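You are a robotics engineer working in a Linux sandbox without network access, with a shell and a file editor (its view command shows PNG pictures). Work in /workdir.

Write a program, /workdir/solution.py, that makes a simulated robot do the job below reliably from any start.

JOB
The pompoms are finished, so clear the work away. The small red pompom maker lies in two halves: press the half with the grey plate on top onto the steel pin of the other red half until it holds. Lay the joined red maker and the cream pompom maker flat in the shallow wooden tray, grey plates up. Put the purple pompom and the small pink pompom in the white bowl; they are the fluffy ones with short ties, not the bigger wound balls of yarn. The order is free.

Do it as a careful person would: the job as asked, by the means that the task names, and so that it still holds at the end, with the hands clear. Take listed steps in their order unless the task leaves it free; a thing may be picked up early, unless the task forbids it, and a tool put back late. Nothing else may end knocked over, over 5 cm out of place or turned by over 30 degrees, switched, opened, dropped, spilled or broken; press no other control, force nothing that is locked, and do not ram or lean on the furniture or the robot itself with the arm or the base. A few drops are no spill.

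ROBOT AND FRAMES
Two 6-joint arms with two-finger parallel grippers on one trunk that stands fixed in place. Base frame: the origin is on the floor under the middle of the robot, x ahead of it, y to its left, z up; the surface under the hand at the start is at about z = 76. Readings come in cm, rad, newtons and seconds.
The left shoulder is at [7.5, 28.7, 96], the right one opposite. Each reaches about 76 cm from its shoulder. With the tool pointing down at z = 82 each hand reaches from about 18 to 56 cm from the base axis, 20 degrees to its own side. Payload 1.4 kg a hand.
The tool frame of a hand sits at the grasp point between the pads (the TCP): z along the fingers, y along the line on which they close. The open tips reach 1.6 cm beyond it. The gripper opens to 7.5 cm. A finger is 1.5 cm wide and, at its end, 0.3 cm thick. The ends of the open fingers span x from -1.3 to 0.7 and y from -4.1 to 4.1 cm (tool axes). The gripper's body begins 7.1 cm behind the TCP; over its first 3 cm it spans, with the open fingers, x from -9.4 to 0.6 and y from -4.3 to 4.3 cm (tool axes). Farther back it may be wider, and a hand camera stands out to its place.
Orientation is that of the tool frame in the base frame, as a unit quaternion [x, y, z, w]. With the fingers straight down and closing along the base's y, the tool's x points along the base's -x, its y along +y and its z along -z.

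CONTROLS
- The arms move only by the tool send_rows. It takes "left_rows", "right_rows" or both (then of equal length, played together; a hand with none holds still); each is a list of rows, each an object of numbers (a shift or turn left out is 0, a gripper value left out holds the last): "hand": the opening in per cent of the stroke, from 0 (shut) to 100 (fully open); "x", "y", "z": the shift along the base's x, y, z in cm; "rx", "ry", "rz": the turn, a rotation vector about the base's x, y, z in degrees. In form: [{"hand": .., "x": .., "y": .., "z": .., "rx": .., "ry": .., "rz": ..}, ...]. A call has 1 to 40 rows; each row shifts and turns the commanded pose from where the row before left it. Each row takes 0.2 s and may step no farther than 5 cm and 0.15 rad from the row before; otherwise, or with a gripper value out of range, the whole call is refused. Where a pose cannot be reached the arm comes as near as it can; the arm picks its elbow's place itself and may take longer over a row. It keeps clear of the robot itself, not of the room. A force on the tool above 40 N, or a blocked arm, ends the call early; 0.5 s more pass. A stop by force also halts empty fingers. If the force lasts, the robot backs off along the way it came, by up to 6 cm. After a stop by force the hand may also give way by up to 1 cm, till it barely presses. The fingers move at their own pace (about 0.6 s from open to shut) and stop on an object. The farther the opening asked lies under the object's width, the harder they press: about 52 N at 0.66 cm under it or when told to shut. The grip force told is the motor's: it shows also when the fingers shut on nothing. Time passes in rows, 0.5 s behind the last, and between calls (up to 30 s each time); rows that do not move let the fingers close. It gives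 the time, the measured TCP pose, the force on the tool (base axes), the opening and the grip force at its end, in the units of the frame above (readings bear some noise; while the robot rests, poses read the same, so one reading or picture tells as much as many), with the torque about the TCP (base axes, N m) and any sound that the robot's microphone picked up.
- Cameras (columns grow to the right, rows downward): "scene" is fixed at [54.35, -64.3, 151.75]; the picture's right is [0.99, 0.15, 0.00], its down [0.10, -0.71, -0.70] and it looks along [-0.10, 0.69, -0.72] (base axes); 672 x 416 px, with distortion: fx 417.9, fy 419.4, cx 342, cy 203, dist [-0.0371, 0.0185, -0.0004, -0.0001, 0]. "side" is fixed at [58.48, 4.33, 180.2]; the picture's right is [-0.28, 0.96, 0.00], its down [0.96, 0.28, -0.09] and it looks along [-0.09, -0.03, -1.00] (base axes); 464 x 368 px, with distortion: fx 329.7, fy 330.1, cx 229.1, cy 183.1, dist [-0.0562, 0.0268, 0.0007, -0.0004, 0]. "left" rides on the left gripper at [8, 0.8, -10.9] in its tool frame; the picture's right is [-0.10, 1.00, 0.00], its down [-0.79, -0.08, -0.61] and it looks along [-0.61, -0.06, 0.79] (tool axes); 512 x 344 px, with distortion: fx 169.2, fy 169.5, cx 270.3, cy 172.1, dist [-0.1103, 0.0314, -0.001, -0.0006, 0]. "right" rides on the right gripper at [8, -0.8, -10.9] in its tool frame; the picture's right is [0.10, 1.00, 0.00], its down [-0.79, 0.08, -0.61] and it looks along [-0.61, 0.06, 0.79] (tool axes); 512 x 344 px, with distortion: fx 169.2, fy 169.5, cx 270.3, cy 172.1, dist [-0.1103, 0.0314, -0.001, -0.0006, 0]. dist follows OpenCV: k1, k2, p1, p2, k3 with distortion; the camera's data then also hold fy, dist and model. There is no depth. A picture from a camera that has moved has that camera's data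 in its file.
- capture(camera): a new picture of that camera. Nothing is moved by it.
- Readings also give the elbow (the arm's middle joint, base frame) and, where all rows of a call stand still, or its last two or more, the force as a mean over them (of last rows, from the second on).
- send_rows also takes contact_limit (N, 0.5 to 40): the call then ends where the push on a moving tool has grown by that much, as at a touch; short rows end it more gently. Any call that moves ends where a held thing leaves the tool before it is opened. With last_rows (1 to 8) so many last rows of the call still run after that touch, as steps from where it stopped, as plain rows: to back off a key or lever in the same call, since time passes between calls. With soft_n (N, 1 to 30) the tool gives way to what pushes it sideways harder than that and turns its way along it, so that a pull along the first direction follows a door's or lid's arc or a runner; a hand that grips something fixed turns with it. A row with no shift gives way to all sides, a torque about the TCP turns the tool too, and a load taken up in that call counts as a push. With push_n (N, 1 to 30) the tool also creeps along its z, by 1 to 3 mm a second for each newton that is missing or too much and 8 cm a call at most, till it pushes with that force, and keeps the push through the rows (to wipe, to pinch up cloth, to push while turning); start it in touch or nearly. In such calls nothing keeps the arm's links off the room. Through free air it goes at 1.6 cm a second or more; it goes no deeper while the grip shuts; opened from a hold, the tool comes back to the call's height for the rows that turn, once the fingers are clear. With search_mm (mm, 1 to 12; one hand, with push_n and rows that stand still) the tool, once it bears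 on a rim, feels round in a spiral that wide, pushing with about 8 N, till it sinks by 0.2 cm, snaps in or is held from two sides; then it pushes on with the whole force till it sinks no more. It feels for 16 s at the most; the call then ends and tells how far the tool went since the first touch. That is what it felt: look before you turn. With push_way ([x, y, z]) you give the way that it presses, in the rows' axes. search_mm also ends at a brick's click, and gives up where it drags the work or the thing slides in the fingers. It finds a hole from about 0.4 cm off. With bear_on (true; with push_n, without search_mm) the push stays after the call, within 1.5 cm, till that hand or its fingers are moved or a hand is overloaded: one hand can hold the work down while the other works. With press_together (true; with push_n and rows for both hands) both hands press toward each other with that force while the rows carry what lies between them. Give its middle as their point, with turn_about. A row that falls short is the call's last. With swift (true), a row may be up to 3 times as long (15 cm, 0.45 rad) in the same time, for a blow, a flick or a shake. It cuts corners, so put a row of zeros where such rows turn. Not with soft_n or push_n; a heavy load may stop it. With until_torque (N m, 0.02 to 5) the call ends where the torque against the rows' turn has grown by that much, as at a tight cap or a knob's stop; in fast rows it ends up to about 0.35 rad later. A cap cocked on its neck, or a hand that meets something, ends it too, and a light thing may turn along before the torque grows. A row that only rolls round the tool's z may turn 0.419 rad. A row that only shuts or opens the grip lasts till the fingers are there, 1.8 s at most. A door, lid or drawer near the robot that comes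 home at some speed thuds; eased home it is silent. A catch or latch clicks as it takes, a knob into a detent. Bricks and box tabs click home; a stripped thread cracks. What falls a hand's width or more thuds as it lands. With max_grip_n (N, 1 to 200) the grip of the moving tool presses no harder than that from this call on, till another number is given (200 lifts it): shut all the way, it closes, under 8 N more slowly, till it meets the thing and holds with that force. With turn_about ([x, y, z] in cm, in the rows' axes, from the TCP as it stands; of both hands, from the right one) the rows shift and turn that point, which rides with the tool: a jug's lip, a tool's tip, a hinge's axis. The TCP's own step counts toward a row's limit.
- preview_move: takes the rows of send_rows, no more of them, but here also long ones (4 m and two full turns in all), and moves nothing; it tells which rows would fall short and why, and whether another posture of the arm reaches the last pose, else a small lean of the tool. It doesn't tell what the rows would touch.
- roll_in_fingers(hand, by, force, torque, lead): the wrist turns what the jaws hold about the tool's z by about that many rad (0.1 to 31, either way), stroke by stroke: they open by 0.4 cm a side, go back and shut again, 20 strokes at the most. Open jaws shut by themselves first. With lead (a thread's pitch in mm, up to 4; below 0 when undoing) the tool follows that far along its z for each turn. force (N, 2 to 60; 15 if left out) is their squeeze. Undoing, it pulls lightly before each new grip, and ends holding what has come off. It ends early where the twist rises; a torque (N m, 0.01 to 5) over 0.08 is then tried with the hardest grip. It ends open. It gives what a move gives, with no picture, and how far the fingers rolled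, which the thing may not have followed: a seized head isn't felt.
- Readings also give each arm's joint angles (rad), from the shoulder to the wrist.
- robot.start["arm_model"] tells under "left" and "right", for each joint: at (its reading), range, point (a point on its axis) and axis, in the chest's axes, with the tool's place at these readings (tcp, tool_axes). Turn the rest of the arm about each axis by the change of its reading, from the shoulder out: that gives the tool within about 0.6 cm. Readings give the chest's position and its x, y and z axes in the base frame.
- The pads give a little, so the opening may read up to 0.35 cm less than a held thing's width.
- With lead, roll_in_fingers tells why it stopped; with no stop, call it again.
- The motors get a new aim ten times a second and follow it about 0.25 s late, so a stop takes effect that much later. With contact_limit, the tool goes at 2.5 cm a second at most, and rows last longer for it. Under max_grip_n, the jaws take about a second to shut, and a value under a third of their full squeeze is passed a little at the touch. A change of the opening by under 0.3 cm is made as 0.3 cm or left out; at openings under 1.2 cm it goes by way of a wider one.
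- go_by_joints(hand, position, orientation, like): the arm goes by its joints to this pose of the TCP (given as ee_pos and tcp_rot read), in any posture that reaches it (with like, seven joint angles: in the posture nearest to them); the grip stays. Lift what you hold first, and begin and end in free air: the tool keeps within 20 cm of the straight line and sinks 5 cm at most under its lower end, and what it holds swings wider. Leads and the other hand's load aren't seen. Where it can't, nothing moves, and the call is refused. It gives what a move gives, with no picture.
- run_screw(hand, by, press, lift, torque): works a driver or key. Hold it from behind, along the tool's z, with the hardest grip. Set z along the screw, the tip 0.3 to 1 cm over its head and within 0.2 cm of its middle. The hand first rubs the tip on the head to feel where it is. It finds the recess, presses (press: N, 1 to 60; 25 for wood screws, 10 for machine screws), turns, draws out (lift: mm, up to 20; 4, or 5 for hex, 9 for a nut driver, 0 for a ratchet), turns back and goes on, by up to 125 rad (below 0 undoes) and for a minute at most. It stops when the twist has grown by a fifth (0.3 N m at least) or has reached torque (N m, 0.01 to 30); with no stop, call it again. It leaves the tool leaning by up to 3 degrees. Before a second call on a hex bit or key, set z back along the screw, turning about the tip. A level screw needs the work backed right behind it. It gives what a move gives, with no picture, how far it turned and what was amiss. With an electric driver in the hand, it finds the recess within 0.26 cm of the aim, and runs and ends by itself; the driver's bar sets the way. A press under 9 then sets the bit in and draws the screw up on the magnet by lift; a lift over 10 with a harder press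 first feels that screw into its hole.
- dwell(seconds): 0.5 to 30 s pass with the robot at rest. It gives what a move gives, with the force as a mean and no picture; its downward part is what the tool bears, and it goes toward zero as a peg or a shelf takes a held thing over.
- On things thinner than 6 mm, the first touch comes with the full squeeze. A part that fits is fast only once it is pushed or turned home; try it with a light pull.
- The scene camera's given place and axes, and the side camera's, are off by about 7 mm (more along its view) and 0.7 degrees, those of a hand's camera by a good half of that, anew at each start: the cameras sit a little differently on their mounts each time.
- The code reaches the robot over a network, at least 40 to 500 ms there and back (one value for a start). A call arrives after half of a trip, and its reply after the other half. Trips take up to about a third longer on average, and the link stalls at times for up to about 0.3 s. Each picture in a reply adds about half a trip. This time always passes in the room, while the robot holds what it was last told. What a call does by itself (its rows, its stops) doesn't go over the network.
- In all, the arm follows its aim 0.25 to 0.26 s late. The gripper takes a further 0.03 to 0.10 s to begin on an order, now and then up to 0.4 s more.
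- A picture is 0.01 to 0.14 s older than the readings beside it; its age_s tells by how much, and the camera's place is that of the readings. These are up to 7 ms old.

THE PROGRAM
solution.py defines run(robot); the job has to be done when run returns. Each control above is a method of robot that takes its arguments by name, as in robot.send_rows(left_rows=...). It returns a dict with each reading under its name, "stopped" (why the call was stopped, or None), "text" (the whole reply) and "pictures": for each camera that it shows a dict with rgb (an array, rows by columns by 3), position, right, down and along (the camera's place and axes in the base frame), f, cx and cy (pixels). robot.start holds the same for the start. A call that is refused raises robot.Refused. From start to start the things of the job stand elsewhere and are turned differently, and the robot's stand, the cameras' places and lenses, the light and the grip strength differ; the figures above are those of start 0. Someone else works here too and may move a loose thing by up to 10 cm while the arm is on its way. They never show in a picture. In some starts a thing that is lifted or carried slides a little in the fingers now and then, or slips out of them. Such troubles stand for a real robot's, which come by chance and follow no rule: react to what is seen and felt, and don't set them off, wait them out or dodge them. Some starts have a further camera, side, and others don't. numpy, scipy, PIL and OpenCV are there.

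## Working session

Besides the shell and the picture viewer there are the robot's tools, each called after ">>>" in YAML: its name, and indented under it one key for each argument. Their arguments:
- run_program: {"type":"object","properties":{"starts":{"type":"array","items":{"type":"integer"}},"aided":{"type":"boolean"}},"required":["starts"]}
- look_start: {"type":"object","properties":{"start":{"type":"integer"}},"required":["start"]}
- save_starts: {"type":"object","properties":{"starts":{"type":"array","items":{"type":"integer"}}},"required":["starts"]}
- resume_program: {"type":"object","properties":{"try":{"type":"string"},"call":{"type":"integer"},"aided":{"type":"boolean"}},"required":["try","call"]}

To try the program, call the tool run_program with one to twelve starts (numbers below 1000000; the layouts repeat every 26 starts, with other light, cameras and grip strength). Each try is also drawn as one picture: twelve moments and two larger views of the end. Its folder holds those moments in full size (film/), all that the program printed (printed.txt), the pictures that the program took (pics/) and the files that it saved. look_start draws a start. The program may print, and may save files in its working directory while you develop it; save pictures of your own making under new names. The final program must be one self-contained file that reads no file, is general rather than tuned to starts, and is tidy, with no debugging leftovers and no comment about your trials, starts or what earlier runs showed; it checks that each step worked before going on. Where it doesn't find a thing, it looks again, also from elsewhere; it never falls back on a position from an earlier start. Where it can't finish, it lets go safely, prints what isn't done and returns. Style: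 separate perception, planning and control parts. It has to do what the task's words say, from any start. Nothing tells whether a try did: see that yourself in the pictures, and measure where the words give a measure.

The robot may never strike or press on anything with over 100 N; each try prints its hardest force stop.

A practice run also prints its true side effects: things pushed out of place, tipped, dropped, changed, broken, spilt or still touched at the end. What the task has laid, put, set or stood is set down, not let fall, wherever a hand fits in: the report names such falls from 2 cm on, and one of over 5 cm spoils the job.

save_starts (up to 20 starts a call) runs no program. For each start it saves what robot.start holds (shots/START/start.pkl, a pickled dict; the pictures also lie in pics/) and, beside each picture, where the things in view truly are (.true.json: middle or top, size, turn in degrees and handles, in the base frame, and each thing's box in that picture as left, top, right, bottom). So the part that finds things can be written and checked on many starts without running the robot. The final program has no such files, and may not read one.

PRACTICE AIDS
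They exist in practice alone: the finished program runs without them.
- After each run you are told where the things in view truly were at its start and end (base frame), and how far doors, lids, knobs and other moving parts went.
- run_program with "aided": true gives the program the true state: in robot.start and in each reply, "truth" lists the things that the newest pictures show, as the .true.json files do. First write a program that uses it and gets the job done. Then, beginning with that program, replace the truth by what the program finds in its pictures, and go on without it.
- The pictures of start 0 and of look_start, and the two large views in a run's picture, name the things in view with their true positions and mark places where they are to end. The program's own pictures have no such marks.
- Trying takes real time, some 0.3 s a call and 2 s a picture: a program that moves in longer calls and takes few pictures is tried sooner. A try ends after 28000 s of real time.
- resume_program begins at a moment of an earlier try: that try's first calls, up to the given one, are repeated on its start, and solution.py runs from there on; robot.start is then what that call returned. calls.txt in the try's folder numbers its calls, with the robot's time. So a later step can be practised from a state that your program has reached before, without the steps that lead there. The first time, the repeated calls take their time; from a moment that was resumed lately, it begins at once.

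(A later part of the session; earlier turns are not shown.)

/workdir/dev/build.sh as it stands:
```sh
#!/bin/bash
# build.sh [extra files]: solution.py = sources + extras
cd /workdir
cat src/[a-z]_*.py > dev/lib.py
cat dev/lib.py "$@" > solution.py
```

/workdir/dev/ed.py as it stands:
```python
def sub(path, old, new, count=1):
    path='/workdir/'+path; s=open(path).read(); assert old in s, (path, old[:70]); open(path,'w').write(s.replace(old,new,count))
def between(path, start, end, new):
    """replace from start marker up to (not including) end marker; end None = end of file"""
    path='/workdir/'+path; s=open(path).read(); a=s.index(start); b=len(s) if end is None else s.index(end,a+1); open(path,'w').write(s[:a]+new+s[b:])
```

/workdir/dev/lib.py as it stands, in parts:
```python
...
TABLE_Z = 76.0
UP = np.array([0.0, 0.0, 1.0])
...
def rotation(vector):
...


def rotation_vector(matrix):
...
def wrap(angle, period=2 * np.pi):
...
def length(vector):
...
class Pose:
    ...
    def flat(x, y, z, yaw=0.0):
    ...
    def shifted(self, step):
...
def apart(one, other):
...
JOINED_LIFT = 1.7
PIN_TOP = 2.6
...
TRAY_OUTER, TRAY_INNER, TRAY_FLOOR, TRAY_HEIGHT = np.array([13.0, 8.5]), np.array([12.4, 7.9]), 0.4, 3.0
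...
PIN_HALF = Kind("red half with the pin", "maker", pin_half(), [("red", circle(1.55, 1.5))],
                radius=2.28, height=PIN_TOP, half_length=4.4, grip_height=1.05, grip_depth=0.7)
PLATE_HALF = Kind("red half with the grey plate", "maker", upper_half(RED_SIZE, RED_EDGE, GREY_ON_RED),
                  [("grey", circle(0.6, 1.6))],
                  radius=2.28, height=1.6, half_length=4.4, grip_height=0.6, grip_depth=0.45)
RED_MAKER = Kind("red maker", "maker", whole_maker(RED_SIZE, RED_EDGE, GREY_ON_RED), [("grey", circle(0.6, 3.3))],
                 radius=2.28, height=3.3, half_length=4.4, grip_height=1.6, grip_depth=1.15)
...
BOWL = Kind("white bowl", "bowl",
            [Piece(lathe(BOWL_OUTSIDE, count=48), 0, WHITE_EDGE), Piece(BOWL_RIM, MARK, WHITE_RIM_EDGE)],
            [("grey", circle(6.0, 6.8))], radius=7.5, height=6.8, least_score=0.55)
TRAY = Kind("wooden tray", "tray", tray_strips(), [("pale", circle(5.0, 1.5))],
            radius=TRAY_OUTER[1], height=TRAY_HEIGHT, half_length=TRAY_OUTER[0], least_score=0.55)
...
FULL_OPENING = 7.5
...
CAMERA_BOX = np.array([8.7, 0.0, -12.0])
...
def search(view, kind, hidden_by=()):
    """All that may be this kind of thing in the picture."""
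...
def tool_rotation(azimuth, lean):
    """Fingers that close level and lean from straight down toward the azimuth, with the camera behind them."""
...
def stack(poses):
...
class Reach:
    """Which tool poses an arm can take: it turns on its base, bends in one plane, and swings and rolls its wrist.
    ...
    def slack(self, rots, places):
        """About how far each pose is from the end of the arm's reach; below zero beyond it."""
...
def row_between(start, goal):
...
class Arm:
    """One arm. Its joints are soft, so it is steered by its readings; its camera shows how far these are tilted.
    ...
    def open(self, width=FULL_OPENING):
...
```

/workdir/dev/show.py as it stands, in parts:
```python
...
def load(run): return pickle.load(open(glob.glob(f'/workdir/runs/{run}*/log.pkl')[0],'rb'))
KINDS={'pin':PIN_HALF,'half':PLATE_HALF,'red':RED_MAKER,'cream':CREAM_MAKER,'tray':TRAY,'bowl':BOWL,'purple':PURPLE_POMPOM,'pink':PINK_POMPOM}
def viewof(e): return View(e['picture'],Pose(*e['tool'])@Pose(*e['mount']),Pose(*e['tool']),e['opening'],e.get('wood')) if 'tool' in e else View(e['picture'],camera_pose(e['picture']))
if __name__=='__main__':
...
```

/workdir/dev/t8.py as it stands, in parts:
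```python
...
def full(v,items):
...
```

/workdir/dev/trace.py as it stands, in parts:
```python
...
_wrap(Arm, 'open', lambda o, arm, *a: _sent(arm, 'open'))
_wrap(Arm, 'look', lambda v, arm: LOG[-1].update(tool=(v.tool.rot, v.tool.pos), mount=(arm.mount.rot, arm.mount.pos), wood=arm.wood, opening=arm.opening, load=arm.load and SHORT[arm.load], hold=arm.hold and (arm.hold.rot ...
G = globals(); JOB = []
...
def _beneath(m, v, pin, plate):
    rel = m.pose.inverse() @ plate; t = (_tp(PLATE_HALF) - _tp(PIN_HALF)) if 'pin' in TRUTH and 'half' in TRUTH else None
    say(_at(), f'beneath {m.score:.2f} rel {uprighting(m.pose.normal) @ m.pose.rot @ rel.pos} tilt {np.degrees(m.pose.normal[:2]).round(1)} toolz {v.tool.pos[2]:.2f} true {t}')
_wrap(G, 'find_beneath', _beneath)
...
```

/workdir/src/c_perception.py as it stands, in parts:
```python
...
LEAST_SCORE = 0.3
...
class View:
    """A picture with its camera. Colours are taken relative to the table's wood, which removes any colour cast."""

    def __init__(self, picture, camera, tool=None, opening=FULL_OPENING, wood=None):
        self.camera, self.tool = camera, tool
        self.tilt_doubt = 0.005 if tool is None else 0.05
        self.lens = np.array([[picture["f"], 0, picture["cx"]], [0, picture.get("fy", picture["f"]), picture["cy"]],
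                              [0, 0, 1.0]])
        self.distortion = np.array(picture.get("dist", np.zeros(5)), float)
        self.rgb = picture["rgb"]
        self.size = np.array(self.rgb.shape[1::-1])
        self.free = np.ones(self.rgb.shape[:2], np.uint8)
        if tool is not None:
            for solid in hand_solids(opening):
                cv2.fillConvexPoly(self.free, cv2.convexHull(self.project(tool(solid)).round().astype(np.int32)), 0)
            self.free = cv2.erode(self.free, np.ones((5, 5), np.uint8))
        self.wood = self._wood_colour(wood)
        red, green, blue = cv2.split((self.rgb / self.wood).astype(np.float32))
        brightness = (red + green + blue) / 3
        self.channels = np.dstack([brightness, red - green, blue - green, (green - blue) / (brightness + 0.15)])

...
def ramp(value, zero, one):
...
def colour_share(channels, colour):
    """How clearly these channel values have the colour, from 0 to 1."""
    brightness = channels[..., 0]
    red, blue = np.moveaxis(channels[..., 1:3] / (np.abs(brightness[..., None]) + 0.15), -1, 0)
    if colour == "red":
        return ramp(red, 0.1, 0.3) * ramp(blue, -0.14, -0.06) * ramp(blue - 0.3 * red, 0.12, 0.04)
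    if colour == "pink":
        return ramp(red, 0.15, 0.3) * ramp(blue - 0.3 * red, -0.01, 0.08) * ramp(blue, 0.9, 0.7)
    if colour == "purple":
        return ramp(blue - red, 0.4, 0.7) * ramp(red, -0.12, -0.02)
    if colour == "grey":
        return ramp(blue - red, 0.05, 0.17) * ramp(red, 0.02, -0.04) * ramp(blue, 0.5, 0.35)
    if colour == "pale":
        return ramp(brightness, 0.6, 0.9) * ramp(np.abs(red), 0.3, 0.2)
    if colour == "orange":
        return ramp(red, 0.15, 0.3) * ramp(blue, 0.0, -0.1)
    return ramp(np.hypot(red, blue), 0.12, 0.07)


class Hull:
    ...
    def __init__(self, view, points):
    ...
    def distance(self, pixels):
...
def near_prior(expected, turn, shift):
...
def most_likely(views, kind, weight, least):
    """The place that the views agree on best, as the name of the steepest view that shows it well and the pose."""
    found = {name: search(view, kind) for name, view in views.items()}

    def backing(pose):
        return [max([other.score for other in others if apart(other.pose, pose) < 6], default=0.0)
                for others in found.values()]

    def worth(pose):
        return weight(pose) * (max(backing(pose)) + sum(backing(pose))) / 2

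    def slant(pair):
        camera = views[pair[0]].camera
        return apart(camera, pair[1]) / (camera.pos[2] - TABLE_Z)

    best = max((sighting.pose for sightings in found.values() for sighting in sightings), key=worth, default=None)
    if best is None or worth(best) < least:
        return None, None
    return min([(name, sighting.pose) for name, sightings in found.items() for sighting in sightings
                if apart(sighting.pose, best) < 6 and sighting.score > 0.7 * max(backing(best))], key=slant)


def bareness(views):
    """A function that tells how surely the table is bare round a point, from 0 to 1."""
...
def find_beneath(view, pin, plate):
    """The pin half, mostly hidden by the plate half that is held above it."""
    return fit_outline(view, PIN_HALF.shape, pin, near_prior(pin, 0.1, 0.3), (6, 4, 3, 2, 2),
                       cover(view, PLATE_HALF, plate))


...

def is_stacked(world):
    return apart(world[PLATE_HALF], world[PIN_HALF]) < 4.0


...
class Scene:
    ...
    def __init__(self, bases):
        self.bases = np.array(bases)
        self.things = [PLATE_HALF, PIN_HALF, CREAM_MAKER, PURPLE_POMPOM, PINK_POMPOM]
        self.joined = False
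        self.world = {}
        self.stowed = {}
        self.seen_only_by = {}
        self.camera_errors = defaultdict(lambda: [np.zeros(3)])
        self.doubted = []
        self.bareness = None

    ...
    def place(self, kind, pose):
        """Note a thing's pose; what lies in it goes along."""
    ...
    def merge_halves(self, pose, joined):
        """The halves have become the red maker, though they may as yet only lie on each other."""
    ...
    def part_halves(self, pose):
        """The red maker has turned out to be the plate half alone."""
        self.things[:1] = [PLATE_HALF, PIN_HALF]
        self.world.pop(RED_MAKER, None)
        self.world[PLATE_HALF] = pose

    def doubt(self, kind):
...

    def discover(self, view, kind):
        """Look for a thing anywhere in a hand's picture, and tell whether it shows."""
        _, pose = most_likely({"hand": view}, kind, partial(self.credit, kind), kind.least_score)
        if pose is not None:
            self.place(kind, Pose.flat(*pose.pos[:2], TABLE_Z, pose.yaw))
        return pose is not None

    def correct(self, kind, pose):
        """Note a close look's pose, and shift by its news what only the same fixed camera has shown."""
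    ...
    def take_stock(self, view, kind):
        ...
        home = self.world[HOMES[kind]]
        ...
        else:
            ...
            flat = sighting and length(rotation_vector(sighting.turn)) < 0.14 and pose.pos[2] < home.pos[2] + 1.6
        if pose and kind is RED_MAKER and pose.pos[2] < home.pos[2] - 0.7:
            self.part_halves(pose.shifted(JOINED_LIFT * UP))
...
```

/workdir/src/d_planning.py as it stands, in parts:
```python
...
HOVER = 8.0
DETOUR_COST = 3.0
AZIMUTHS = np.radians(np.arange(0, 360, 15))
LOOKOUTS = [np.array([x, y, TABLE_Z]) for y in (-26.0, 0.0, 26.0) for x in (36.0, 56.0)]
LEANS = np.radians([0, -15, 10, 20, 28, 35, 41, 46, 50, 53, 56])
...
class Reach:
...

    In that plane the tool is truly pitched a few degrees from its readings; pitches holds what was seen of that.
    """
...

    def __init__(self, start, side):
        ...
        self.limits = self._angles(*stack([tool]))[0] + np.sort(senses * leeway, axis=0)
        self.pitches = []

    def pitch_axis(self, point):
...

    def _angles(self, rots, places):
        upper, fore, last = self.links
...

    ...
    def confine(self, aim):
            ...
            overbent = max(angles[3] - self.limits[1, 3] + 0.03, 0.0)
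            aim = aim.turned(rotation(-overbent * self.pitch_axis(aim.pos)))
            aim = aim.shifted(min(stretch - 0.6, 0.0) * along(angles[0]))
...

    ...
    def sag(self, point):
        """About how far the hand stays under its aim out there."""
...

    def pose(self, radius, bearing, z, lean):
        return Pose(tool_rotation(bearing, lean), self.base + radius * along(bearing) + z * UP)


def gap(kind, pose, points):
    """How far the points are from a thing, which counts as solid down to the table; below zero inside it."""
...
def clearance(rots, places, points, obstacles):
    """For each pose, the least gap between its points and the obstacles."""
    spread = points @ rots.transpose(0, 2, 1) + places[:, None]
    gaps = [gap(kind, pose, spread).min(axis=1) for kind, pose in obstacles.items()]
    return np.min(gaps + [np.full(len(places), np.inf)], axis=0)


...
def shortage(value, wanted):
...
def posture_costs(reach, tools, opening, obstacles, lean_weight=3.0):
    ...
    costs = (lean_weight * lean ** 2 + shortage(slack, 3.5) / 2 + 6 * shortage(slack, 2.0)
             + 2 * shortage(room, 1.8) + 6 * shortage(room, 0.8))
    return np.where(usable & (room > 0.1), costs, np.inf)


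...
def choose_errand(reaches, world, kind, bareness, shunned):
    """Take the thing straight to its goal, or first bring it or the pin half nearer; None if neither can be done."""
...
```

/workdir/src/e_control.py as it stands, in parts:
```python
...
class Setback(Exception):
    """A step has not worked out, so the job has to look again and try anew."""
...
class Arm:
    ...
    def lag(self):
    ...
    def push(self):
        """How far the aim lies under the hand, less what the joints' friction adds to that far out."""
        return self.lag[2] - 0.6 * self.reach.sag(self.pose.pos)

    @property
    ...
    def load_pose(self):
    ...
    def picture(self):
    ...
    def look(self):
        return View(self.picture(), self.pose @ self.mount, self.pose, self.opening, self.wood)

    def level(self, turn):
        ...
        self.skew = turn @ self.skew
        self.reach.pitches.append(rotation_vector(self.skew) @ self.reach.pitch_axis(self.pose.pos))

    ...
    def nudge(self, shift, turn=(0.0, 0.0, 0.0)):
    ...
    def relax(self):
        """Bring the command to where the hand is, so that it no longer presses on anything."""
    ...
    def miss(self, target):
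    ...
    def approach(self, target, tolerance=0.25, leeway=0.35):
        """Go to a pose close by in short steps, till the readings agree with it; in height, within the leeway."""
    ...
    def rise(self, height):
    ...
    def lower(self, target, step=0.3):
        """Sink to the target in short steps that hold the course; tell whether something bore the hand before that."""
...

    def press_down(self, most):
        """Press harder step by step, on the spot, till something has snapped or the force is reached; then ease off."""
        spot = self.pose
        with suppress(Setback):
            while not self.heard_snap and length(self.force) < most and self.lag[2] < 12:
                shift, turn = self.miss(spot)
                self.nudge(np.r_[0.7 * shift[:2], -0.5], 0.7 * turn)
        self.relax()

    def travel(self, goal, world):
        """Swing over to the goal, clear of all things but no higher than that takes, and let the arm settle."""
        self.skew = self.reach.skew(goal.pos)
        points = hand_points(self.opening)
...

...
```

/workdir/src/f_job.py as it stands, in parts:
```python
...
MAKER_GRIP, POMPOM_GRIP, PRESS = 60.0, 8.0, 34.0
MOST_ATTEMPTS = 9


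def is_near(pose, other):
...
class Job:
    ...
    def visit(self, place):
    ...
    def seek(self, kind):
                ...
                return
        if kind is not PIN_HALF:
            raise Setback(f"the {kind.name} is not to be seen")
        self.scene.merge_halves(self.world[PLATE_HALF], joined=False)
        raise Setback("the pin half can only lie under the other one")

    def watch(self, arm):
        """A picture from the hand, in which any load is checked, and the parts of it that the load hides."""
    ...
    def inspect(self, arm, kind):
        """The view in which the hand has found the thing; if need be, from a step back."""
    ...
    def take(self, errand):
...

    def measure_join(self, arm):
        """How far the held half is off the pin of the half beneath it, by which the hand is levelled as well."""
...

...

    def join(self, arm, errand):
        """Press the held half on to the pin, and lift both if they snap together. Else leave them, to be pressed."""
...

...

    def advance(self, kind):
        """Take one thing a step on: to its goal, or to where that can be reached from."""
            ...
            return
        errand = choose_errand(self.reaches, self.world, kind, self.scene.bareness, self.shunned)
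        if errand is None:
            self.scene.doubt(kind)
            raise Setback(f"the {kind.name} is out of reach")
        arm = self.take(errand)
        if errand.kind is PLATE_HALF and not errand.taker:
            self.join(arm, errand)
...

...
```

View /workdir/v/s.png

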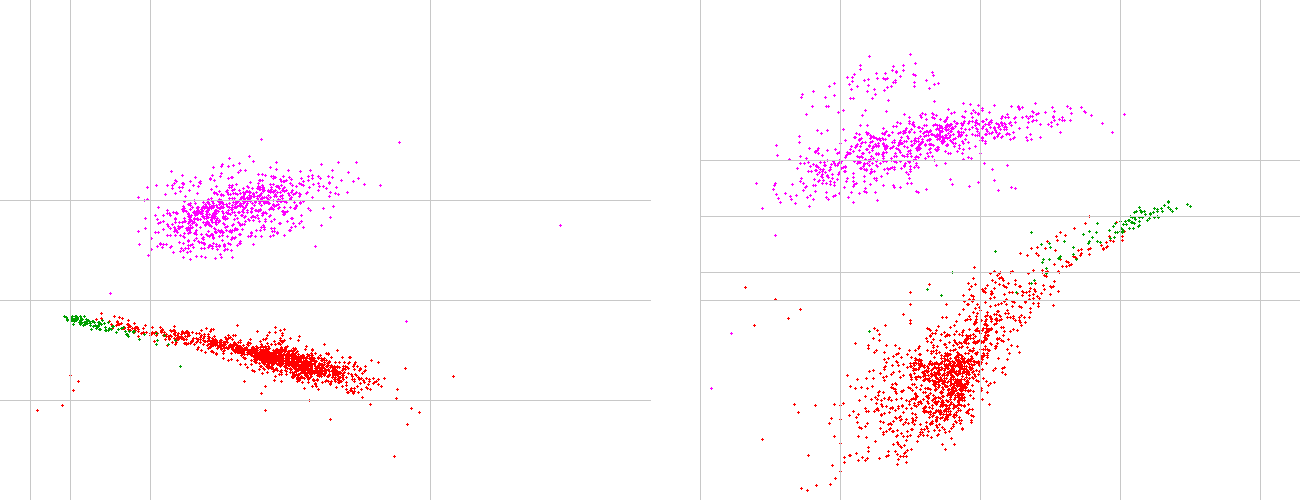

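```bash
cd /workdir; cat > /tmp/probe.py <<'EOF'


def run(robot):
    import re, pickle
    arm = Arm(robot, "left"); out = []
    for y, lean, az in itertools.product((-4, 6, 16, 26, 36), (0, 20, 35, 50), (-90, -45, 0, 45)):
        poses = [arm.pose] + [Pose(tool_rotation(np.radians(az), np.radians(lean)), np.array([x, y, 79.0])) for x in range(42, 15, -1)]
        try:
            text = robot.preview_move(left_rows=[row_between(*p) for p in zip(poses, poses[1:])])["text"]
        except robot.Refused as e:
            text = "REFUSED " + str(e)
        out.append((y, lean, az, text))
    pickle.dump(out, open("probe.pkl", "wb"))
    print(out[42][3][:900])
EOF
dev/build.sh /tmp/probe.py
```

```text
(no output)
```

>>> run_program:
  starts: [10]
  aided: true

```text
start 10: the program ran to its end; ended at 8 s after 80 calls; force stops 0; side effects: none; picture: runs/021_start10/film.png
truly, at the start (base frame, cm): pompom maker middle [53.1, -10.5, 76.8], turned 178.0 degrees; wooden tray top [34.1, 21.5, 76.3], turned 41.0 degrees; pompom middle [65.9, -5.2, 78.6]; bowl top [67.9, -23.7, 76.8], turned -26.0 degrees; pompom middle [53.3, 15.0, 78.0]; pompom maker half middle [41.0, -17.0, 76.8], turned -90.0 degrees; red first upper arch middle [40.3, -17.4, 76.5], turned to 0.0 degrees (shut 0.0, open 180.0); red second upper arch middle [41.7, -16.7, 76.5], turned to 0.0 degrees (shut 0.0, open 180.0); wooden tray middle [34.1, 21.5, 77.5], turned 41.0 degrees; red first lower arch middle [52.8, -9.8, 77.1], turned to 0.0 degrees (shut 0.0, open 180.0); red second lower arch middle [53.4, -11.2, 77.1], turned to 0.0 degrees (shut 0.0, open 180.0); cream first upper arch middle [55.9, 0.7, 78.1], turned to 0.0 degrees (shut 0.0, open 180.0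); pompom maker half middle [57.0, 1.0, 78.5], turned -90.0 degrees; cream first lower arch middle [55.9, 0.7, 77.2], turned to 0.0 degrees (shut 0.0, open 180.0); cream second upper arch middle [58.1, 1.3, 78.1], turned to 0.0 degrees (shut 0.0, open 180.0); cream second lower arch middle [58.1, 1.3, 77.2], turned to 0.0 degrees (shut 0.0, open 180.0)
truly, at the end (base frame, cm): pompom maker middle [53.1, -10.5, 76.8], turned 178.0 degrees; wooden tray top [34.1, 21.5, 76.3], turned 41.0 degrees; pompom middle [65.9, -5.2, 78.6]; bowl top [67.9, -23.7, 76.8], turned -26.0 degrees; pompom middle [53.3, 15.0, 78.0]; pompom maker half middle [41.0, -17.0, 76.8], turned -90.0 degrees; red first upper arch middle [40.3, -17.4, 76.5], turned to 0.0 degrees (shut 0.0, open 180.0); red second upper arch middle [41.7, -16.7, 76.5], turned to 0.0 degrees (shut 0.0, open 180.0); wooden tray middle [34.1, 21.5, 77.5], turned 41.0 degrees; red first lower arch middle [52.8, -9.8, 77.1], turned to 0.0 degrees (shut 0.0, open 180.0); red second lower arch middle [53.4, -11.2, 77.1], turned to 0.0 degrees (shut 0.0, open 180.0); cream first upper arch middle [55.9, 0.7, 78.1], turned to 0.0 degrees (shut 0.0, open 180.0); pompom maker half middle [57.0, 1.0, 78.5], turned -90.0 degrees; cream first lower arch middle [55.9, 0.7, 77.2], turned to 0.0 degrees (shut 0.0, open 180.0); cream second upper arch middle [58.1, 1.3, 78.1], turned to 0.0 degrees (shut 0.0, open 180.0); cream second lower arch middle [58.1, 1.3, 77.2], turned to 0.0 degrees (shut 0.0, open 180.0)
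truly, parts that move: red first upper arch turns from 0 (shut) to 180 (open) degrees: 0 at the start, 0 to 0 on the way, 0 at the end; red second upper arch turns from 0 (shut) to 180 (open) degrees: 0 at the start, 0 to 0 on the way, 0 at the end; red first lower arch turns from 0 (shut) to 180 (open) degrees: 0 at the start, 0 to 0 on the way, 0 at the end; red second lower arch turns from 0 (shut) to 180 (open) degrees: 0 at the start, 0 to 0 on the way, 0 at the end; cream first upper arch turns from 0 (shut) to 180 (open) degrees: 0 at the start, 0 to 0 on the way, 0 at the end; cream first lower arch turns from 0 (shut) to 180 (open) degrees: 0 at the start, 0 to 0 on the way, 0 at the end; cream second upper arch turns from 0 (shut) to 180 (open) degrees: 0 at the start, 0 to 0 on the way, 0 at the end; cream second lower arch turns from 0 (shut) to 180 (open) degrees: 0 at the start, 0 to 0 on the way, 0 at the end
left hand would fall short: row 12, 13, 14, 15, 16, 17, 18, 19, 20, 21, 22, 23, 24, 25, 26, 27 (row 12: the arm would meet the robot's body; short by 0.7 cm and 0.0 rad; no clear posture reaches the last pose from here)
```

```bash
cd /workdir/dev; python3 - <<'EOF'
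from util import *
import re
S=pickle.load(open('/workdir/shots/10/start.pkl','rb')); R=Reach(S,'left'); print(R.wrist,R.links,R.shoulder,R.base)
for y,lean,az,t in pickle.load(open('/workdir/runs/021_start10/probe.pkl','rb')):
    m=re.search(r'row (\d+): ([^;]*);',t)
    if m and 'body' in t:
        x=43-int(m[1]); p=Pose(tool_rotation(np.radians(az),np.radians(lean)),np.array([x,y,79.]))
        w=p(R.wrist); out=(w-R.base)*[1,1,0]; out/=length(out); f=p.normal; dip=np.arctan2(-f[2],f@out); pj=w-R.links[2]*(np.cos(dip)*out-np.sin(dip)*UP)
        print(y,lean,az,'x',x,m[2][:30],'cam',p(CAMERA_BOX).round(0),'wrist',w.round(0),'pitch joint',pj.round(0),'slack %.1f'%R.slack(*stack([p]))[0])
EOF
```

```text
[ -4.4   -0.   -16.64] [26.4  25.23  7.4 ] [ 2.   96.01] [ 6.01 30.    0.  ]
-4 0 45 x 20 the arm would meet the robot's cam [ 14. -10.  91.] wrist [23. -1. 96.] pitch joint [ 23.  -1. 103.] slack 3.1
-4 35 -90 x 22 the arm would meet the robot's cam [22. 10. 84.] wrist [22.  2. 95.] pitch joint [ 20.   5. 101.] slack 11.6
-4 35 -45 x 27 the arm would meet the robot's cam [17.  6. 84.] wrist [23.  0. 95.] pitch joint [ 21.   4. 101.] slack 12.7
-4 50 -90 x 22 the arm would meet the robot's cam [22. 11. 80.] wrist [22.  6. 93.] pitch joint [19. 10. 98.] slack 8.2
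-4 50 -45 x 27 the arm would meet the robot's cam [17.  6. 80.] wrist [20.  3. 93.] pitch joint [17.  8. 98.] slack 8.9
-4 50 0 x 31 the arm would meet the robot's cam [16. -4. 80.] wrist [21. -4. 93.] pitch joint [ 20.  -1. 100.] slack 11.4
6 0 -90 x 22 the arm would meet the robot's cam [22. 15. 91.] wrist [22.  2. 96.] pitch joint [ 22.   2. 103.] slack 13.9
6 0 -45 x 20 the arm would meet the robot's cam [14. 12. 91.] wrist [23.  3. 96.] pitch joint [ 23.   3. 103.] slack 14.0
6 0 0 x 16 the arm would meet the robot's cam [ 7.  6. 91.] wrist [20.  6. 96.] pitch joint [ 20.   6. 103.] slack 11.5
6 0 45 x 20 the arm would meet the robot's cam [14. -0. 91.] wrist [23.  9. 96.] pitch joint [ 23.   9. 103.] slack 5.8
6 20 -90 x 22 the arm would meet the robot's cam [22. 18. 87.] wrist [22.  8. 96.] pitch joint [ 21.   9. 103.] slack 9.9
6 20 -45 x 24 the arm would meet the robot's cam [15. 15. 87.] wrist [23.  7. 96.] pitch joint [ 21.   9. 103.] slack 10.2
6 20 0 x 20 the arm would meet the robot's cam [ 8.  6. 87.] wrist [18.  6. 96.] pitch joint [ 18.   7. 103.] slack 10.2
6 20 45 x 22 the arm would meet the robot's cam [13. -3. 87.] wrist [21.  5. 96.] pitch joint [ 21.   4. 104.] slack 3.4
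6 35 -90 x 22 the arm would meet the robot's cam [22. 20. 84.] wrist [22. 12. 95.] pitch joint [ 20.  15. 102.] slack 6.7
6 35 -45 x 27 the arm would meet the robot's cam [17. 16. 84.] wrist [23. 10. 95.] pitch joint [ 20.  13. 101.] slack 7.3
6 35 0 x 31 the arm would meet the robot's cam [17.  6. 84.] wrist [25.  6. 95.] pitch joint [ 23.   8. 102.] slack 11.2
6 35 45 x 28 the arm would meet the robot's cam [18. -4. 84.] wrist [24.  2. 95.] pitch joint [ 24.   1. 102.] slack 3.3
6 50 -90 x 22 the arm would meet the robot's cam [22. 21. 80.] wrist [22. 16. 93.] pitch joint [19. 19. 99.] slack 3.9
6 50 -45 x 27 the arm would meet the robot's cam [17. 16. 80.] wrist [20. 13. 93.] pitch joint [16. 17. 98.] slack 3.6
6 50 0 x 32 the arm would meet the robot's cam [17.  6. 80.] wrist [22.  6. 93.] pitch joint [20.  9. 99.] slack 8.9
6 50 45 x 28 the arm would meet the robot's cam [18. -4. 80.] wrist [21. -1. 93.] pitch joint [ 22.  -3. 100.] slack -0.1
16 0 -90 x 22 the arm would meet the robot's cam [22. 25. 91.] wrist [22. 12. 96.] pitch joint [ 22.  12. 103.] slack 9.2
16 0 -45 x 20 the arm would meet the robot's cam [14. 22. 91.] wrist [23. 13. 96.] pitch joint [ 23.  13. 103.] slack 9.1
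16 0 0 x 16 the arm would meet the robot's cam [ 7. 16. 91.] wrist [20. 16. 96.] pitch joint [ 20.  16. 103.] slack 6.6
16 0 45 x 20 the arm would meet the robot's cam [14. 10. 91.] wrist [23. 19. 96.] pitch joint [ 23.  19. 103.] slack 6.7
16 20 -90 x 22 the arm would meet the robot's cam [22. 28. 87.] wrist [22. 18. 96.] pitch joint [ 21.  19. 103.] slack 5.9
16 20 -45 x 24 the arm would meet the robot's cam [15. 25. 87.] wrist [23. 17. 96.] pitch joint [ 21.  19. 103.] slack 5.9
16 20 0 x 26 the arm would meet the robot's cam [14. 16. 87.] wrist [24. 16. 96.] pitch joint [ 23.  17. 103.] slack 7.3
16 20 45 x 24 the arm would meet the robot's cam [15.  7. 87.] wrist [23. 15. 96.] pitch joint [ 23.  15. 104.] slack 8.2
16 35 -90 x 22 the arm would meet the robot's cam [22. 30. 84.] wrist [22. 22. 95.] pitch joint [ 20.  23. 102.] slack 3.9
16 35 -45 x 27 the arm would meet the robot's cam [17. 26. 84.] wrist [23. 20. 95.] pitch joint [ 19.  22. 101.] slack 3.5
16 35 0 x 31 the arm would meet the robot's cam [17. 16. 84.] wrist [25. 16. 95.] pitch joint [ 22.  18. 102.] slack 6.3
16 35 45 x 28 the arm would meet the robot's cam [18.  6. 84.] wrist [24. 12. 95.] pitch joint [ 24.  12. 103.] slack 7.1
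16 50 -90 x 22 the arm would meet the robot's cam [22. 31. 80.] wrist [22. 26. 93.] pitch joint [ 20.  26. 100.] slack 2.8
16 50 -45 x 27 the arm would meet the robot's cam [17. 26. 80.] wrist [20. 23. 93.] pitch joint [15. 25. 98.] slack -0.1
16 50 0 x 32 the arm would meet the robot's cam [17. 16. 80.] wrist [22. 16. 93.] pitch joint [18. 19. 99.] slack 3.7
16 50 45 x 28 the arm would meet the robot's cam [18.  6. 80.] wrist [21.  9. 93.] pitch joint [ 22.   8. 100.] slack 3.5
26 0 -90 x 22 the arm would meet the robot's cam [22. 35. 91.] wrist [22. 22. 96.] pitch joint [ 22.  22. 103.] slack 5.5
26 0 -45 x 20 the arm would meet the robot's cam [14. 32. 91.] wrist [23. 23. 96.] pitch joint [ 23.  23. 103.] slack 5.7
26 0 0 x 19 the arm would meet the robot's cam [10. 26. 91.] wrist [23. 26. 96.] pitch joint [ 23.  26. 103.] slack 5.3
26 0 45 x 20 the arm would meet the robot's cam [14. 20. 91.] wrist [23. 29. 96.] pitch joint [ 23.  29. 103.] slack 4.9
26 20 -90 x 22 the arm would meet the robot's cam [22. 38. 87.] wrist [22. 28. 96.] pitch joint [ 22.  28. 104.] slack 4.3
26 20 -45 x 22 the arm would meet the robot's cam [13. 35. 87.] wrist [21. 27. 96.] pitch joint [ 19.  28. 103.] slack 2.8
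26 20 0 x 27 the arm would meet the robot's cam [15. 26. 87.] wrist [25. 26. 96.] pitch joint [ 23.  26. 103.] slack 5.1
26 20 45 x 22 the arm would meet the robot's cam [13. 17. 87.] wrist [21. 25. 96.] pitch joint [ 20.  25. 103.] slack 3.7
26 35 -90 x 22 the arm would meet the robot's cam [22. 40. 84.] wrist [22. 32. 95.] pitch joint [ 23.  32. 103.] slack 4.6
26 35 -45 x 27 the arm would meet the robot's cam [17. 36. 84.] wrist [23. 30. 95.] pitch joint [ 20.  30. 102.] slack 2.6
26 35 0 x 31 the arm would meet the robot's cam [17. 26. 84.] wrist [25. 26. 95.] pitch joint [ 21.  27. 101.] slack 3.5
26 35 45 x 28 the arm would meet the robot's cam [18. 16. 84.] wrist [24. 22. 95.] pitch joint [ 22.  23. 102.] slack 5.2
26 50 -45 x 27 the arm would meet the robot's cam [17. 36. 80.] wrist [20. 33. 93.] pitch joint [16. 32. 99.] slack 0.2
26 50 0 x 31 the arm would meet the robot's cam [16. 26. 80.] wrist [21. 26. 93.] pitch joint [16. 27. 98.] slack -0.1
26 50 45 x 28 the arm would meet the robot's cam [18. 16. 80.] wrist [21. 19. 93.] pitch joint [ 20.  20. 100.] slack 4.5
36 0 -90 x 22 the arm would meet the robot's cam [22. 45. 91.] wrist [22. 32. 96.] pitch joint [ 22.  32. 103.] slack 4.4
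36 0 -45 x 20 the arm would meet the robot's cam [14. 42. 91.] wrist [23. 33. 96.] pitch joint [ 23.  33. 103.] slack 5.1
36 0 0 x 17 the arm would meet the robot's cam [ 8. 36. 91.] wrist [21. 36. 96.] pitch joint [ 21.  36. 103.] slack 4.6
36 0 45 x 20 the arm would meet the robot's cam [14. 30. 91.] wrist [23. 39. 96.] pitch joint [ 23.  39. 103.] slack 6.2
36 20 -90 x 22 the arm would meet the robot's cam [22. 48. 87.] wrist [22. 38. 96.] pitch joint [ 23.  38. 103.] slack 0.3
36 20 -45 x 22 the arm would meet the robot's cam [13. 45. 87.] wrist [21. 37. 96.] pitch joint [ 20.  37. 103.] slack 4.2
36 20 0 x 27 the arm would meet the robot's cam [15. 36. 87.] wrist [25. 36. 96.] pitch joint [ 23.  35. 103.] slack 5.4
36 20 45 x 22 the arm would meet the robot's cam [13. 27. 87.] wrist [21. 35. 96.] pitch joint [ 19.  34. 103.] slack 3.0
36 35 -45 x 23 the arm would meet the robot's cam [13. 46. 84.] wrist [19. 40. 95.] pitch joint [ 18.  40. 103.] slack 4.1
36 35 0 x 31 the arm would meet the robot's cam [17. 36. 84.] wrist [25. 36. 95.] pitch joint [ 21.  35. 101.] slack 3.8
36 35 45 x 28 the arm would meet the robot's cam [18. 26. 84.] wrist [24. 32. 95.] pitch joint [ 20.  31. 102.] slack 3.1
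36 50 -45 x 24 the arm would meet the robot's cam [14. 46. 80.] wrist [17. 43. 93.] pitch joint [ 17.  44. 100.] slack 4.7
36 50 0 x 32 the arm would meet the robot's cam [17. 36. 80.] wrist [22. 36. 93.] pitch joint [17. 34. 98.] slack 0.8
36 50 45 x 28 the arm would meet the robot's cam [18. 26. 80.] wrist [21. 29. 93.] pitch joint [16. 29. 99.] slack 0.3
```

```bash
cd /workdir/dev; python3 - <<'EOF'
from ed import *
p='src/c_perception.py'; d='src/d_planning.py'; c='src/e_control.py'; j='src/f_job.py'
# glare
sub(p,'''        return ramp(red, 0.1, 0.3) * ramp(blue, -0.14, -0.06) * ramp(blue - 0.3 * red, 0.12, 0.04)
''','''        plain = ramp(red, 0.1, 0.3) * ramp(blue, -0.14, -0.06) * ramp(blue - 0.3 * red, 0.12, 0.04)
        glaring = ramp(brightness, 1.0, 1.25) * ramp(red, 0.03, 0.09) * ramp(np.abs(blue - 0.15), 0.11, 0.06)
        return np.maximum(plain, glaring)
''')
# tilt doubt
sub(p,'''    def __init__(self, picture, camera, tool=None, opening=FULL_OPENING, wood=None):
        self.camera, self.tool = camera, tool
        self.tilt_doubt = 0.005 if tool is None else 0.05
''','''    def __init__(self, picture, camera, tool=None, opening=FULL_OPENING, wood=None, tilt_doubt=0.005):
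        self.camera, self.tool, self.tilt_doubt = camera, tool, tilt_doubt
''')
sub(p,"near_prior(pin, 0.1, 0.3), (6, 4, 3, 2, 2),","near_prior(pin, 0.02, 0.4), (8, 6, 4, 3, 2, 2),")
sub(p,'''def is_stacked(world):''','''def is_half_only(kind, pose, floor):
    """Whether what was taken for the red maker has its plate as low as the plate half alone would."""
    return kind is RED_MAKER and pose.pos[2] < floor - 1.1


def is_stacked(world):''')
sub(p,"if pose and kind is RED_MAKER and pose.pos[2] < home.pos[2] - 0.7:","if pose and is_half_only(kind, pose, home.pos[2] + TRAY_FLOOR):")
between(p,'''        self.seen_only_by = {}
        for kind in [TRAY, BOWL] + self.loose:
            name''','''    def discover(''','''        missing = []
        for kind in [TRAY, BOWL] + self.loose:
            name, pose = most_likely(views, kind, partial(self.credit, kind), LEAST_SCORE)
            if name is None:
                missing.append(kind)
            elif kind in self.seen_only_by or self.has_moved(kind, pose, 2.0):
                self.place(kind, Pose.flat(*pose.pos[:2], TABLE_Z, pose.yaw))
                self.seen_only_by[kind] = name
        return missing

    def has_moved(self, kind, pose, distance):
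        """Whether this pose is not the one that is known."""
        if kind not in self.world or apart(pose, self.world[kind]) > distance:
            return True
        return kind.half_length > 0 and abs(wrap(pose.yaw - self.world[kind].yaw, np.pi)) > 0.2

''')
sub(p,'''        self.world.pop(RED_MAKER, None)
        self.world[PLATE_HALF] = pose''','''        self.world.pop(RED_MAKER, None)
        self.seen_only_by.pop(RED_MAKER, None)
        self.world[PLATE_HALF] = pose''')
# skew
sub(d,"In that plane the tool is truly pitched a few degrees from its readings; pitches holds what was seen of that.","The tool is truly tilted a few degrees from its readings, most of all in that plane; skews holds what was seen of it.")
between(d,"        self.pitches = []","    def _angles(",'''        self.skews = []

    def level_axes(self, point):
        """The direction from the arm's base out to this point, or to each of these, and the one to its left."""
        outward = (point - self.base) * [1, 1, 0] / self.distance(point)[..., None]
        return np.stack([outward, np.cross(UP, outward)], axis=-2)

    def skew(self, point):
        """The turn that is to be expected, at this point or at these, from the tool's reading to its true pose."""
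        expected = np.sum(self.skews, axis=0) / (len(self.skews) + np.array([0.6, 0.15]))
        return Rotation.from_rotvec(expected @ self.level_axes(point)).as_matrix()

''')
sub(d,"rotation(-overbent * self.pitch_axis(aim.pos))","rotation(-overbent * self.level_axes(aim.pos)[1])")
sub(c,"self.reach.pitches.append(rotation_vector(self.skew) @ self.reach.pitch_axis(self.pose.pos))","self.reach.skews.append(self.reach.level_axes(self.pose.pos) @ rotation_vector(self.skew))")
sub(c,'''        return View(self.picture(), self.pose @ self.mount, self.pose, self.opening, self.wood)
''','''        """A picture from the hand. Past the plate half too little shows to tell the tilt better than it is known."""
        doubt = 0.01 if self.load is PLATE_HALF else 0.025 if self.reach.skews else 0.05
        return View(self.picture(), self.pose @ self.mount, self.pose, self.opening, self.wood, doubt)
''')
# stiffness near the base
sub(d,'''    def pose(self, radius, bearing, z, lean):''','''    def stiffness(self, point):
        """How many times harder than at middle reach the hand presses there for the same lag."""
        return max((36.0 / self.distance(point)) ** 2, 1.0)

    def pose(self, radius, bearing, z, lean):''')
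sub(c,'''        """How far the aim lies under the hand, less what the joints' friction adds to that far out."""
        return self.lag[2] - 0.6 * self.reach.sag(self.pose.pos)
''','''        """How hard the hand presses down, as the lag that this would take at middle reach."""
        return (self.lag[2] - 0.6 * self.reach.sag(self.pose.pos)) * self.reach.stiffness(self.pose.pos)
''')
between(c,"    def press_down(","    def travel(",'''    def press_down(self, most):
        """Press harder step by step, on the spot, till something snaps or slides or the force is reached; ease off."""
        spot = self.pose
        with suppress(Setback):
            while not self.heard_snap and length(self.force) < most and self.push < 12:
                shift, turn = self.miss(spot)
                if length(shift[:2]) > 0.7 or shift[2] > 1.8:
                    break
                self.nudge(np.r_[0.7 * shift[:2], -0.5 / self.reach.stiffness(spot.pos)], 0.7 * turn)
        self.relax()

''')
# trunk and soft room
sub(d,"DETOUR_COST = 3.0\n","DETOUR_COST = 3.0\nTRUNK_FRONT, TRUNK_TOP = 16.3, 86.8\n")
sub(d,'''    """For each pose, the least gap between its points and the obstacles."""''','''    """For each pose, the least gap between its points and the obstacles or the robot's own trunk."""''')
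sub(d,'''    gaps = [gap(kind, pose, spread).min(axis=1) for kind, pose in obstacles.items()]
    return np.min(gaps + [np.full(len(places), np.inf)], axis=0)
''','''    trunk = np.maximum(spread[..., 0] - TRUNK_FRONT, spread[..., 2] - TRUNK_TOP)
    return np.min([trunk] + [gap(kind, pose, spread) for kind, pose in obstacles.items()], axis=(0, 2))
''')
sub(d,'''             + 2 * shortage(room, 1.8) + 6 * shortage(room, 0.8))
    return np.where(usable & (room > 0.1), costs, np.inf)''','''             + 2 * shortage(room, 1.8) + 6 * shortage(room, 0.8) + 30 * (room < 0.1))
    return np.where(usable & (room > -0.5), costs, np.inf)''')
# job
sub(j,"MOST_ATTEMPTS = 9\n","MOST_ATTEMPTS = 9\nPIN_AIMS = [(0.0, 0.0), (0.0, 0.0), (0.2, 0.0), (-0.2, 0.0), (0.0, 0.2), (0.0, -0.2)]\n")
sub(j,'''        if kind is not PIN_HALF:
            raise Setback(f"the {kind.name} is not to be seen")
        self.scene.merge_halves(self.world[PLATE_HALF], joined=False)
        raise Setback("the pin half can only lie under the other one")
''','''        if kind is PIN_HALF:
            self.scene.merge_halves(self.world[PLATE_HALF], joined=False)
            raise Setback("the pin half can only lie under the other one")
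        if kind is RED_MAKER:
            self.scene.part_halves(self.world[kind])
        raise Setback(f"the {kind.name} is not to be seen")
''')
sub(j,'''            return None
        self.scene.correct(kind, sighting.pose)
''','''            return None
        if is_half_only(kind, sighting.pose, TABLE_Z):
            self.scene.part_halves(sighting.pose.shifted(JOINED_LIFT * UP))
            raise Setback("the red halves have come apart")
        self.scene.correct(kind, sighting.pose)
''')
between(j,"    def measure_join(","    def join(",'''    def measure_join(self, arm, aim=(0.0, 0.0)):
        """How far the held half is off its aim, which is given from the pin of the half beneath it."""
        match = find_beneath(self.watch(arm)[0], self.world[PIN_HALF], arm.load_pose)
        if match.score < 0.45:
            raise Setback("the pin half does not show under the hand")
        self.world[PIN_HALF] = Pose.flat(*match.pose.pos, match.pose.yaw)
        return apart(self.world[PIN_HALF] @ Pose.flat(*aim, 0), arm.load_pose)

    def over_pin(self, arm, aim, height):
        """The tool pose that has the held half in line with the pin half, so high above it."""
        pin = self.world[PIN_HALF]
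        yaw = np.pi * round(wrap(arm.load_pose.yaw - pin.yaw) / np.pi)
        return pin @ Pose.flat(*aim, height, yaw) @ arm.hold

    def thread(self, arm):
        """Lower the held half on to the pin till that has gone in. Where it stays on the tip or beside it, aim anew."""
        arm.approach(self.over_pin(arm, PIN_AIMS[0], PIN_TOP + 1.7), tolerance=0.2, leeway=0.5)
        for aim in PIN_AIMS:
            arm.lower(self.over_pin(arm, aim, PIN_TOP + 0.5))
            for _ in range(5):
                if self.measure_join(arm, aim) < 0.12:
                    break
                arm.approach(self.over_pin(arm, aim, PIN_TOP + 0.5), tolerance=0.08, leeway=0.3)
            arm.lower(self.over_pin(arm, aim, 0.0), step=0.2)
            lift = arm.load_pose.pos[2] - self.world[PIN_HALF].pos[2]
            if lift < JOINED_LIFT + 0.15 and self.measure_join(arm) < 0.45:
                return
            arm.rise(PIN_TOP + 0.7 - lift)
        raise Setback("the pin does not go in")

''')
sub(j,'''        errand = choose_errand(self.reaches, self.world, kind, self.scene.bareness, self.shunned)
        if errand is None:
            self.scene.doubt(kind)
            raise Setback(f"the {kind.name} is out of reach")
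        arm = self.take(errand)
''','''        errand = self.choose(kind)
        arm = self.take(errand)
''')
sub(j,'''    def advance(self, kind):''','''    def choose(self, kind):
        """The next errand for this thing. Where there seems to be none, look closely and think again."""
        for _ in range(2):
            errand = choose_errand(self.reaches, self.world, kind, self.scene.bareness, self.shunned)
            if errand:
                return errand
            self.inspect(self.visit(self.world[kind].pos), kind)
        raise Setback(f"the {kind.name} is out of reach")

    def advance(self, kind):''')
EOF
sed -i "s/View(e\['picture'\],Pose(\*e\['tool'\])@Pose(\*e\['mount'\]),Pose(\*e\['tool'\]),e\['opening'\],e.get('wood'))/View(e['picture'],Pose(*e['tool'])@Pose(*e['mount']),Pose(*e['tool']),e['opening'],e.get('wood'),e.get('doubt',0.05))/" show.py
sed -i "s/wood=arm.wood, opening/wood=arm.wood, doubt=v.tilt_doubt, opening/" trace.py
sed -i "s/true {t}')/true {t} tilt {TRUTH.get(\"half\", {}).get(\"tilt\")}')/" trace.py
./build.sh dev/trace.py; python3 names.py; awk 'length>120{print FILENAME": "FNR}' ../src/*.py; time python3 t22.py
```

```text
undefined []
unused []
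unused methods []
long lines [1004]
../src/d_planning.py: 26Traceback (most recent call last):
  File "/workdir/dev/t22.py", line 3, in <module>
    from t5 import world_of
  File "/workdir/dev/t5.py", line 4, in <module>
    st=pickle.load(open('shots/3/start.pkl','rb')); rng=np.random.default_rng(0)
                   ~~~~^^^^^^^^^^^^^^^^^^^^^^^^^^
FileNotFoundError: [Errno 2] No such file or directory: 'shots/3/start.pkl'

real	0m0.369s
user	0m0.534s
sys	0m0.032s
```

```bash
cd /workdir/dev; python3 - <<'EOF'
from ed import *
sub('src/d_planning.py',"The tool is truly tilted a few degrees from its readings, most of all in that plane; skews holds what was seen of it.","The tool is truly tilted a few degrees from its readings, mostly in that plane; skews holds what was seen of it.")
EOF
./build.sh dev/trace.py; cd ..; time python3 dev/t22.py | cut -c1-220
```

```text
 0 pin~ l 2.2 l28/28 s3.8/4.8 | half r 0.0 l0/0 s4.1/8.0 | red~ 0.7 | red l0.0 | cream r 6.4 l46/46 s2.3/5.9 | purple r12.1 l56/46 s2.5/3.7 z0.8 | pink~ l 1.8 l20/0 s3.6/6.0 | pink r 9.6 l0/35 s9.6/3.5 z3.3 13s
 1 half r 0.0 l0/0 s5.9/10.6 | red~ 0.5 | red l0.0 | cream r 6.0 l46/46 s3.9/3.6 | purple r 9.5 l50/41 s2.0/3.8 z1.4 | pink r11.0 l46/35 s2.3/4.0 z3.2 8s
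 2 half r 0.0 l0/0 s5.4/13.2 | red 0.0 | cream r 1.4 l20/20 s3.4/13.7 | purple r 6.5 l35/20 s5.8/4.1 z1.4 | pink r 9.9 l41/20 s4.5/8.2 z2.7 9s
 3 half r 0.0 l0/0 s5.7/9.0 | red~ 0.7 | red l0.0 | cream r 3.0 l35/35 s3.9/5.2 | purple r 9.6 l41/46 s3.4/3.5 z2.0 | pink r10.3 l41/35 s4.5/3.5 z3.3 8s
 4 pin~ r 0.8 l10/10 s4.3/15.2 | half r 0.0 l0/0 s11.5/10.4 | red~ 0.2 | red l0.0 | cream l 3.3 l28/28 s3.5/6.7 | purple r 7.1 l50/28 s2.9/4.2 z0.8 | pink~ l 1.2 l0/0 s4.9/10.3 | pink r 5.5 l0/20 s9.1/5.1 z2.7 22s
 5 half r 0.0 l0/0 s3.6/10.3 | red~ 0.1 | red l0.0 | cream l 3.9 l35/35 s4.1/5.4 | purple r 8.5 l46/35 s3.3/5.6 z2.0 | pink r 8.3 l46/20 s3.0/3.5 z2.7 11s
 6 half r 0.0 l0/0 s4.1/9.4 | red~ 0.2 | red l0.0 | cream r 7.3 l46/46 s2.3/2.4 | purple r10.9 l56/35 s2.5/3.9 z0.8 | pink~ l 1.5 l20/0 s3.6/10.9 | pink r 7.4 l15/28 s3.6/4.0 z3.2 15s
 7 pin~ r 0.8 l10/10 s6.6/14.2 | half r 0.0 l0/0 s5.7/9.6 | red~ 0.5 | red l0.0 | cream r 3.9 l41/41 s3.7/3.2 | purple r 7.5 l41/28 s3.4/5.3 z1.4 | pink r 6.9 l41/20 s4.3/5.8 z2.7 14s
 8 pin~ r 0.3 l0/0 s5.9/10.7 | half r 0.0 l0/0 s5.9/10.2 | red~ 0.4 | red l0.0 | cream r 5.7 l46/46 s3.9/3.1 | purple r 9.5 l50/41 s2.0/3.7 z1.4 | pink~ l 2.3 l28/0 s5.3/6.0 | pink r 9.0 l0/35 s9.1/5.5 z3.3 15s
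 9 pin~ l 2.7 l28/28 s4.3/5.5 | half r 0.0 l0/0 s5.9/8.4 | red~ 0.2 | red l0.0 | cream l 7.8 l46/46 s2.2/8.5 | purple r13.4 l50/56 s2.0/2.5 z2.0 | pink r15.6 l46/53 s2.4/3.7 z5.1 12s
10 pin~ r 1.4 l20/20 s6.5/17.0 | half r 0.0 l0/0 s3.6/8.0 | red 2.4 | cream l 3.9 l35/35 s4.1/8.2 | purple r 9.9 l46/46 s3.3/3.7 z2.0 | pink r10.8 l46/35 s3.0/3.7 z3.3 11s
11 half r 0.0 l0/0 s4.1/10.9 | red~ 0.5 | red l0.0 | cream l 6.8 l46/46 s4.3/7.8 | purple r11.0 l56/41 s2.5/4.1 z0.8 | pink r13.2 l53/35 s2.1/5.8 z2.7 10s
12 half r 0.0 l0/0 s5.9/10.8 | red~ 0.5 | red l0.0 | cream r 5.5 l46/46 s4.0/3.7 | purple r10.4 l50/46 s2.0/4.1 z1.4 | pink r11.2 l46/35 s2.4/4.0 z3.3 9s
13 half r 5.7 l0/0 s8.3/9.9 | red 0.0 | cream r 7.9 l46/46 s3.5/8.5 | purple r10.8 l56/28 s2.5/4.5 z0.8 | pink~ l 1.8 l20/0 s3.6/6.0 | pink r 5.5 l0/20 s9.2/5.5 z2.7 13s
14 pin~ r 0.3 l0/0 s7.3/8.8 | half r 0.0 l0/0 s3.6/8.4 | red~ 0.2 | red l0.0 | cream l 3.9 l35/35 s4.1/6.6 | purple r 7.8 l46/28 s3.3/5.2 z1.4 | pink r 7.5 l46/20 s3.0/5.9 z2.7 14s
15 half r 0.0 l0/0 s3.6/7.7 | red~ 0.5 | red l0.0 | cream l 3.9 l35/35 s4.1/4.7 | purple r 7.8 l46/28 s3.3/5.9 z1.4 | pink r 7.5 l46/20 s3.0/6.7 z2.7 12s
16 half r 0.0 l0/0 s3.6/11.3 | red~ 0.3 | red l0.0 | cream l 3.9 l35/35 s4.1/5.7 | purple r 7.2 l46/20 s3.3/5.0 z1.4 | pink r 7.6 l46/20 s3.0/9.1 z2.7 12s
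17 half r 0.0 l0/0 s13.1/9.2 | red~ 0.2 | red l0.0 | cream l 0.7 l15/15 s3.7/9.9 | purple r 7.7 l41/28 s4.0/3.7 z1.4 | pink r 7.8 l46/20 s2.8/4.4 z2.7 13s
18 half r 0.0 l0/0 s4.1/8.1 | red~ 0.2 | red l0.0 | cream r 6.5 l46/46 s2.3/7.9 | purple r14.1 l56/53 s2.5/2.8 z1.4 | pink r16.6 l53/50 s2.1/4.8 z4.5 9s
19 half r 0.0 l0/0 s3.6/6.7 | red~ 0.3 | red l0.0 | cream l 3.9 l35/35 s4.1/6.9 | purple r 9.1 l46/41 s3.3/3.9 z2.0 | pink r10.2 l46/35 s3.0/4.4 z3.2 10s
20 pin~ r 0.6 l10/10 s4.3/14.3 | half r 0.0 l0/0 s12.4/9.6 | red 5.3 | cream r 3.3 l41/41 s3.7/5.5 | purple r 6.9 l41/20 s3.4/4.9 z1.4 | pink r 6.9 l41/20 s4.5/8.4 z2.7 13s
21 pin~ r 1.2 l10/10 s3.6/12.6 | half r 0.0 l0/0 s3.6/7.9 | red~ 0.4 | red l0.0 | cream l 3.9 l35/35 s4.1/7.8 | purple r 7.9 l46/28 s3.3/4.4 z1.4 | pink r 7.5 l46/20 s3.0/5.1 z2.7 14s
22 half r 0.0 l0/0 s5.5/8.6 | red 0.0 | cream r 1.8 l28/28 s4.1/5.0 | purple r 6.4 l35/20 s5.8/5.4 z1.4 | pink r 6.4 l35/20 s4.6/8.8 z2.7 10s
23 half r 0.0 l0/0 s5.7/6.9 | red 1.0 | cream r 3.4 l41/41 s3.7/3.6 | purple r10.6 l41/46 s3.4/2.5 z2.0 | pink r11.6 l41/41 s4.4/4.9 z3.9 7s
24 half r 0.0 l0/0 s3.6/9.1 | red 0.3 | cream l 3.9 l35/35 s4.1/5.4 | purple r10.0 l46/46 s3.3/3.6 z2.0 | pink r10.9 l46/35 s3.0/3.6 z3.3 9s
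25 half~ r 7.7 l41/41 s10.5/11.6 | half l 0.0 l0/0 s6.3/11.9 | red 0.0 | cream l 3.3 l28/28 s3.5/6.6 | purple r 6.8 l50/20 s2.9/5.0 z0.8 | pink l 9.3 l10/53 s5.4/3.4 z3.2 11s
real	2m35.754s
user	4m55.100s
sys	0m9.278s
```

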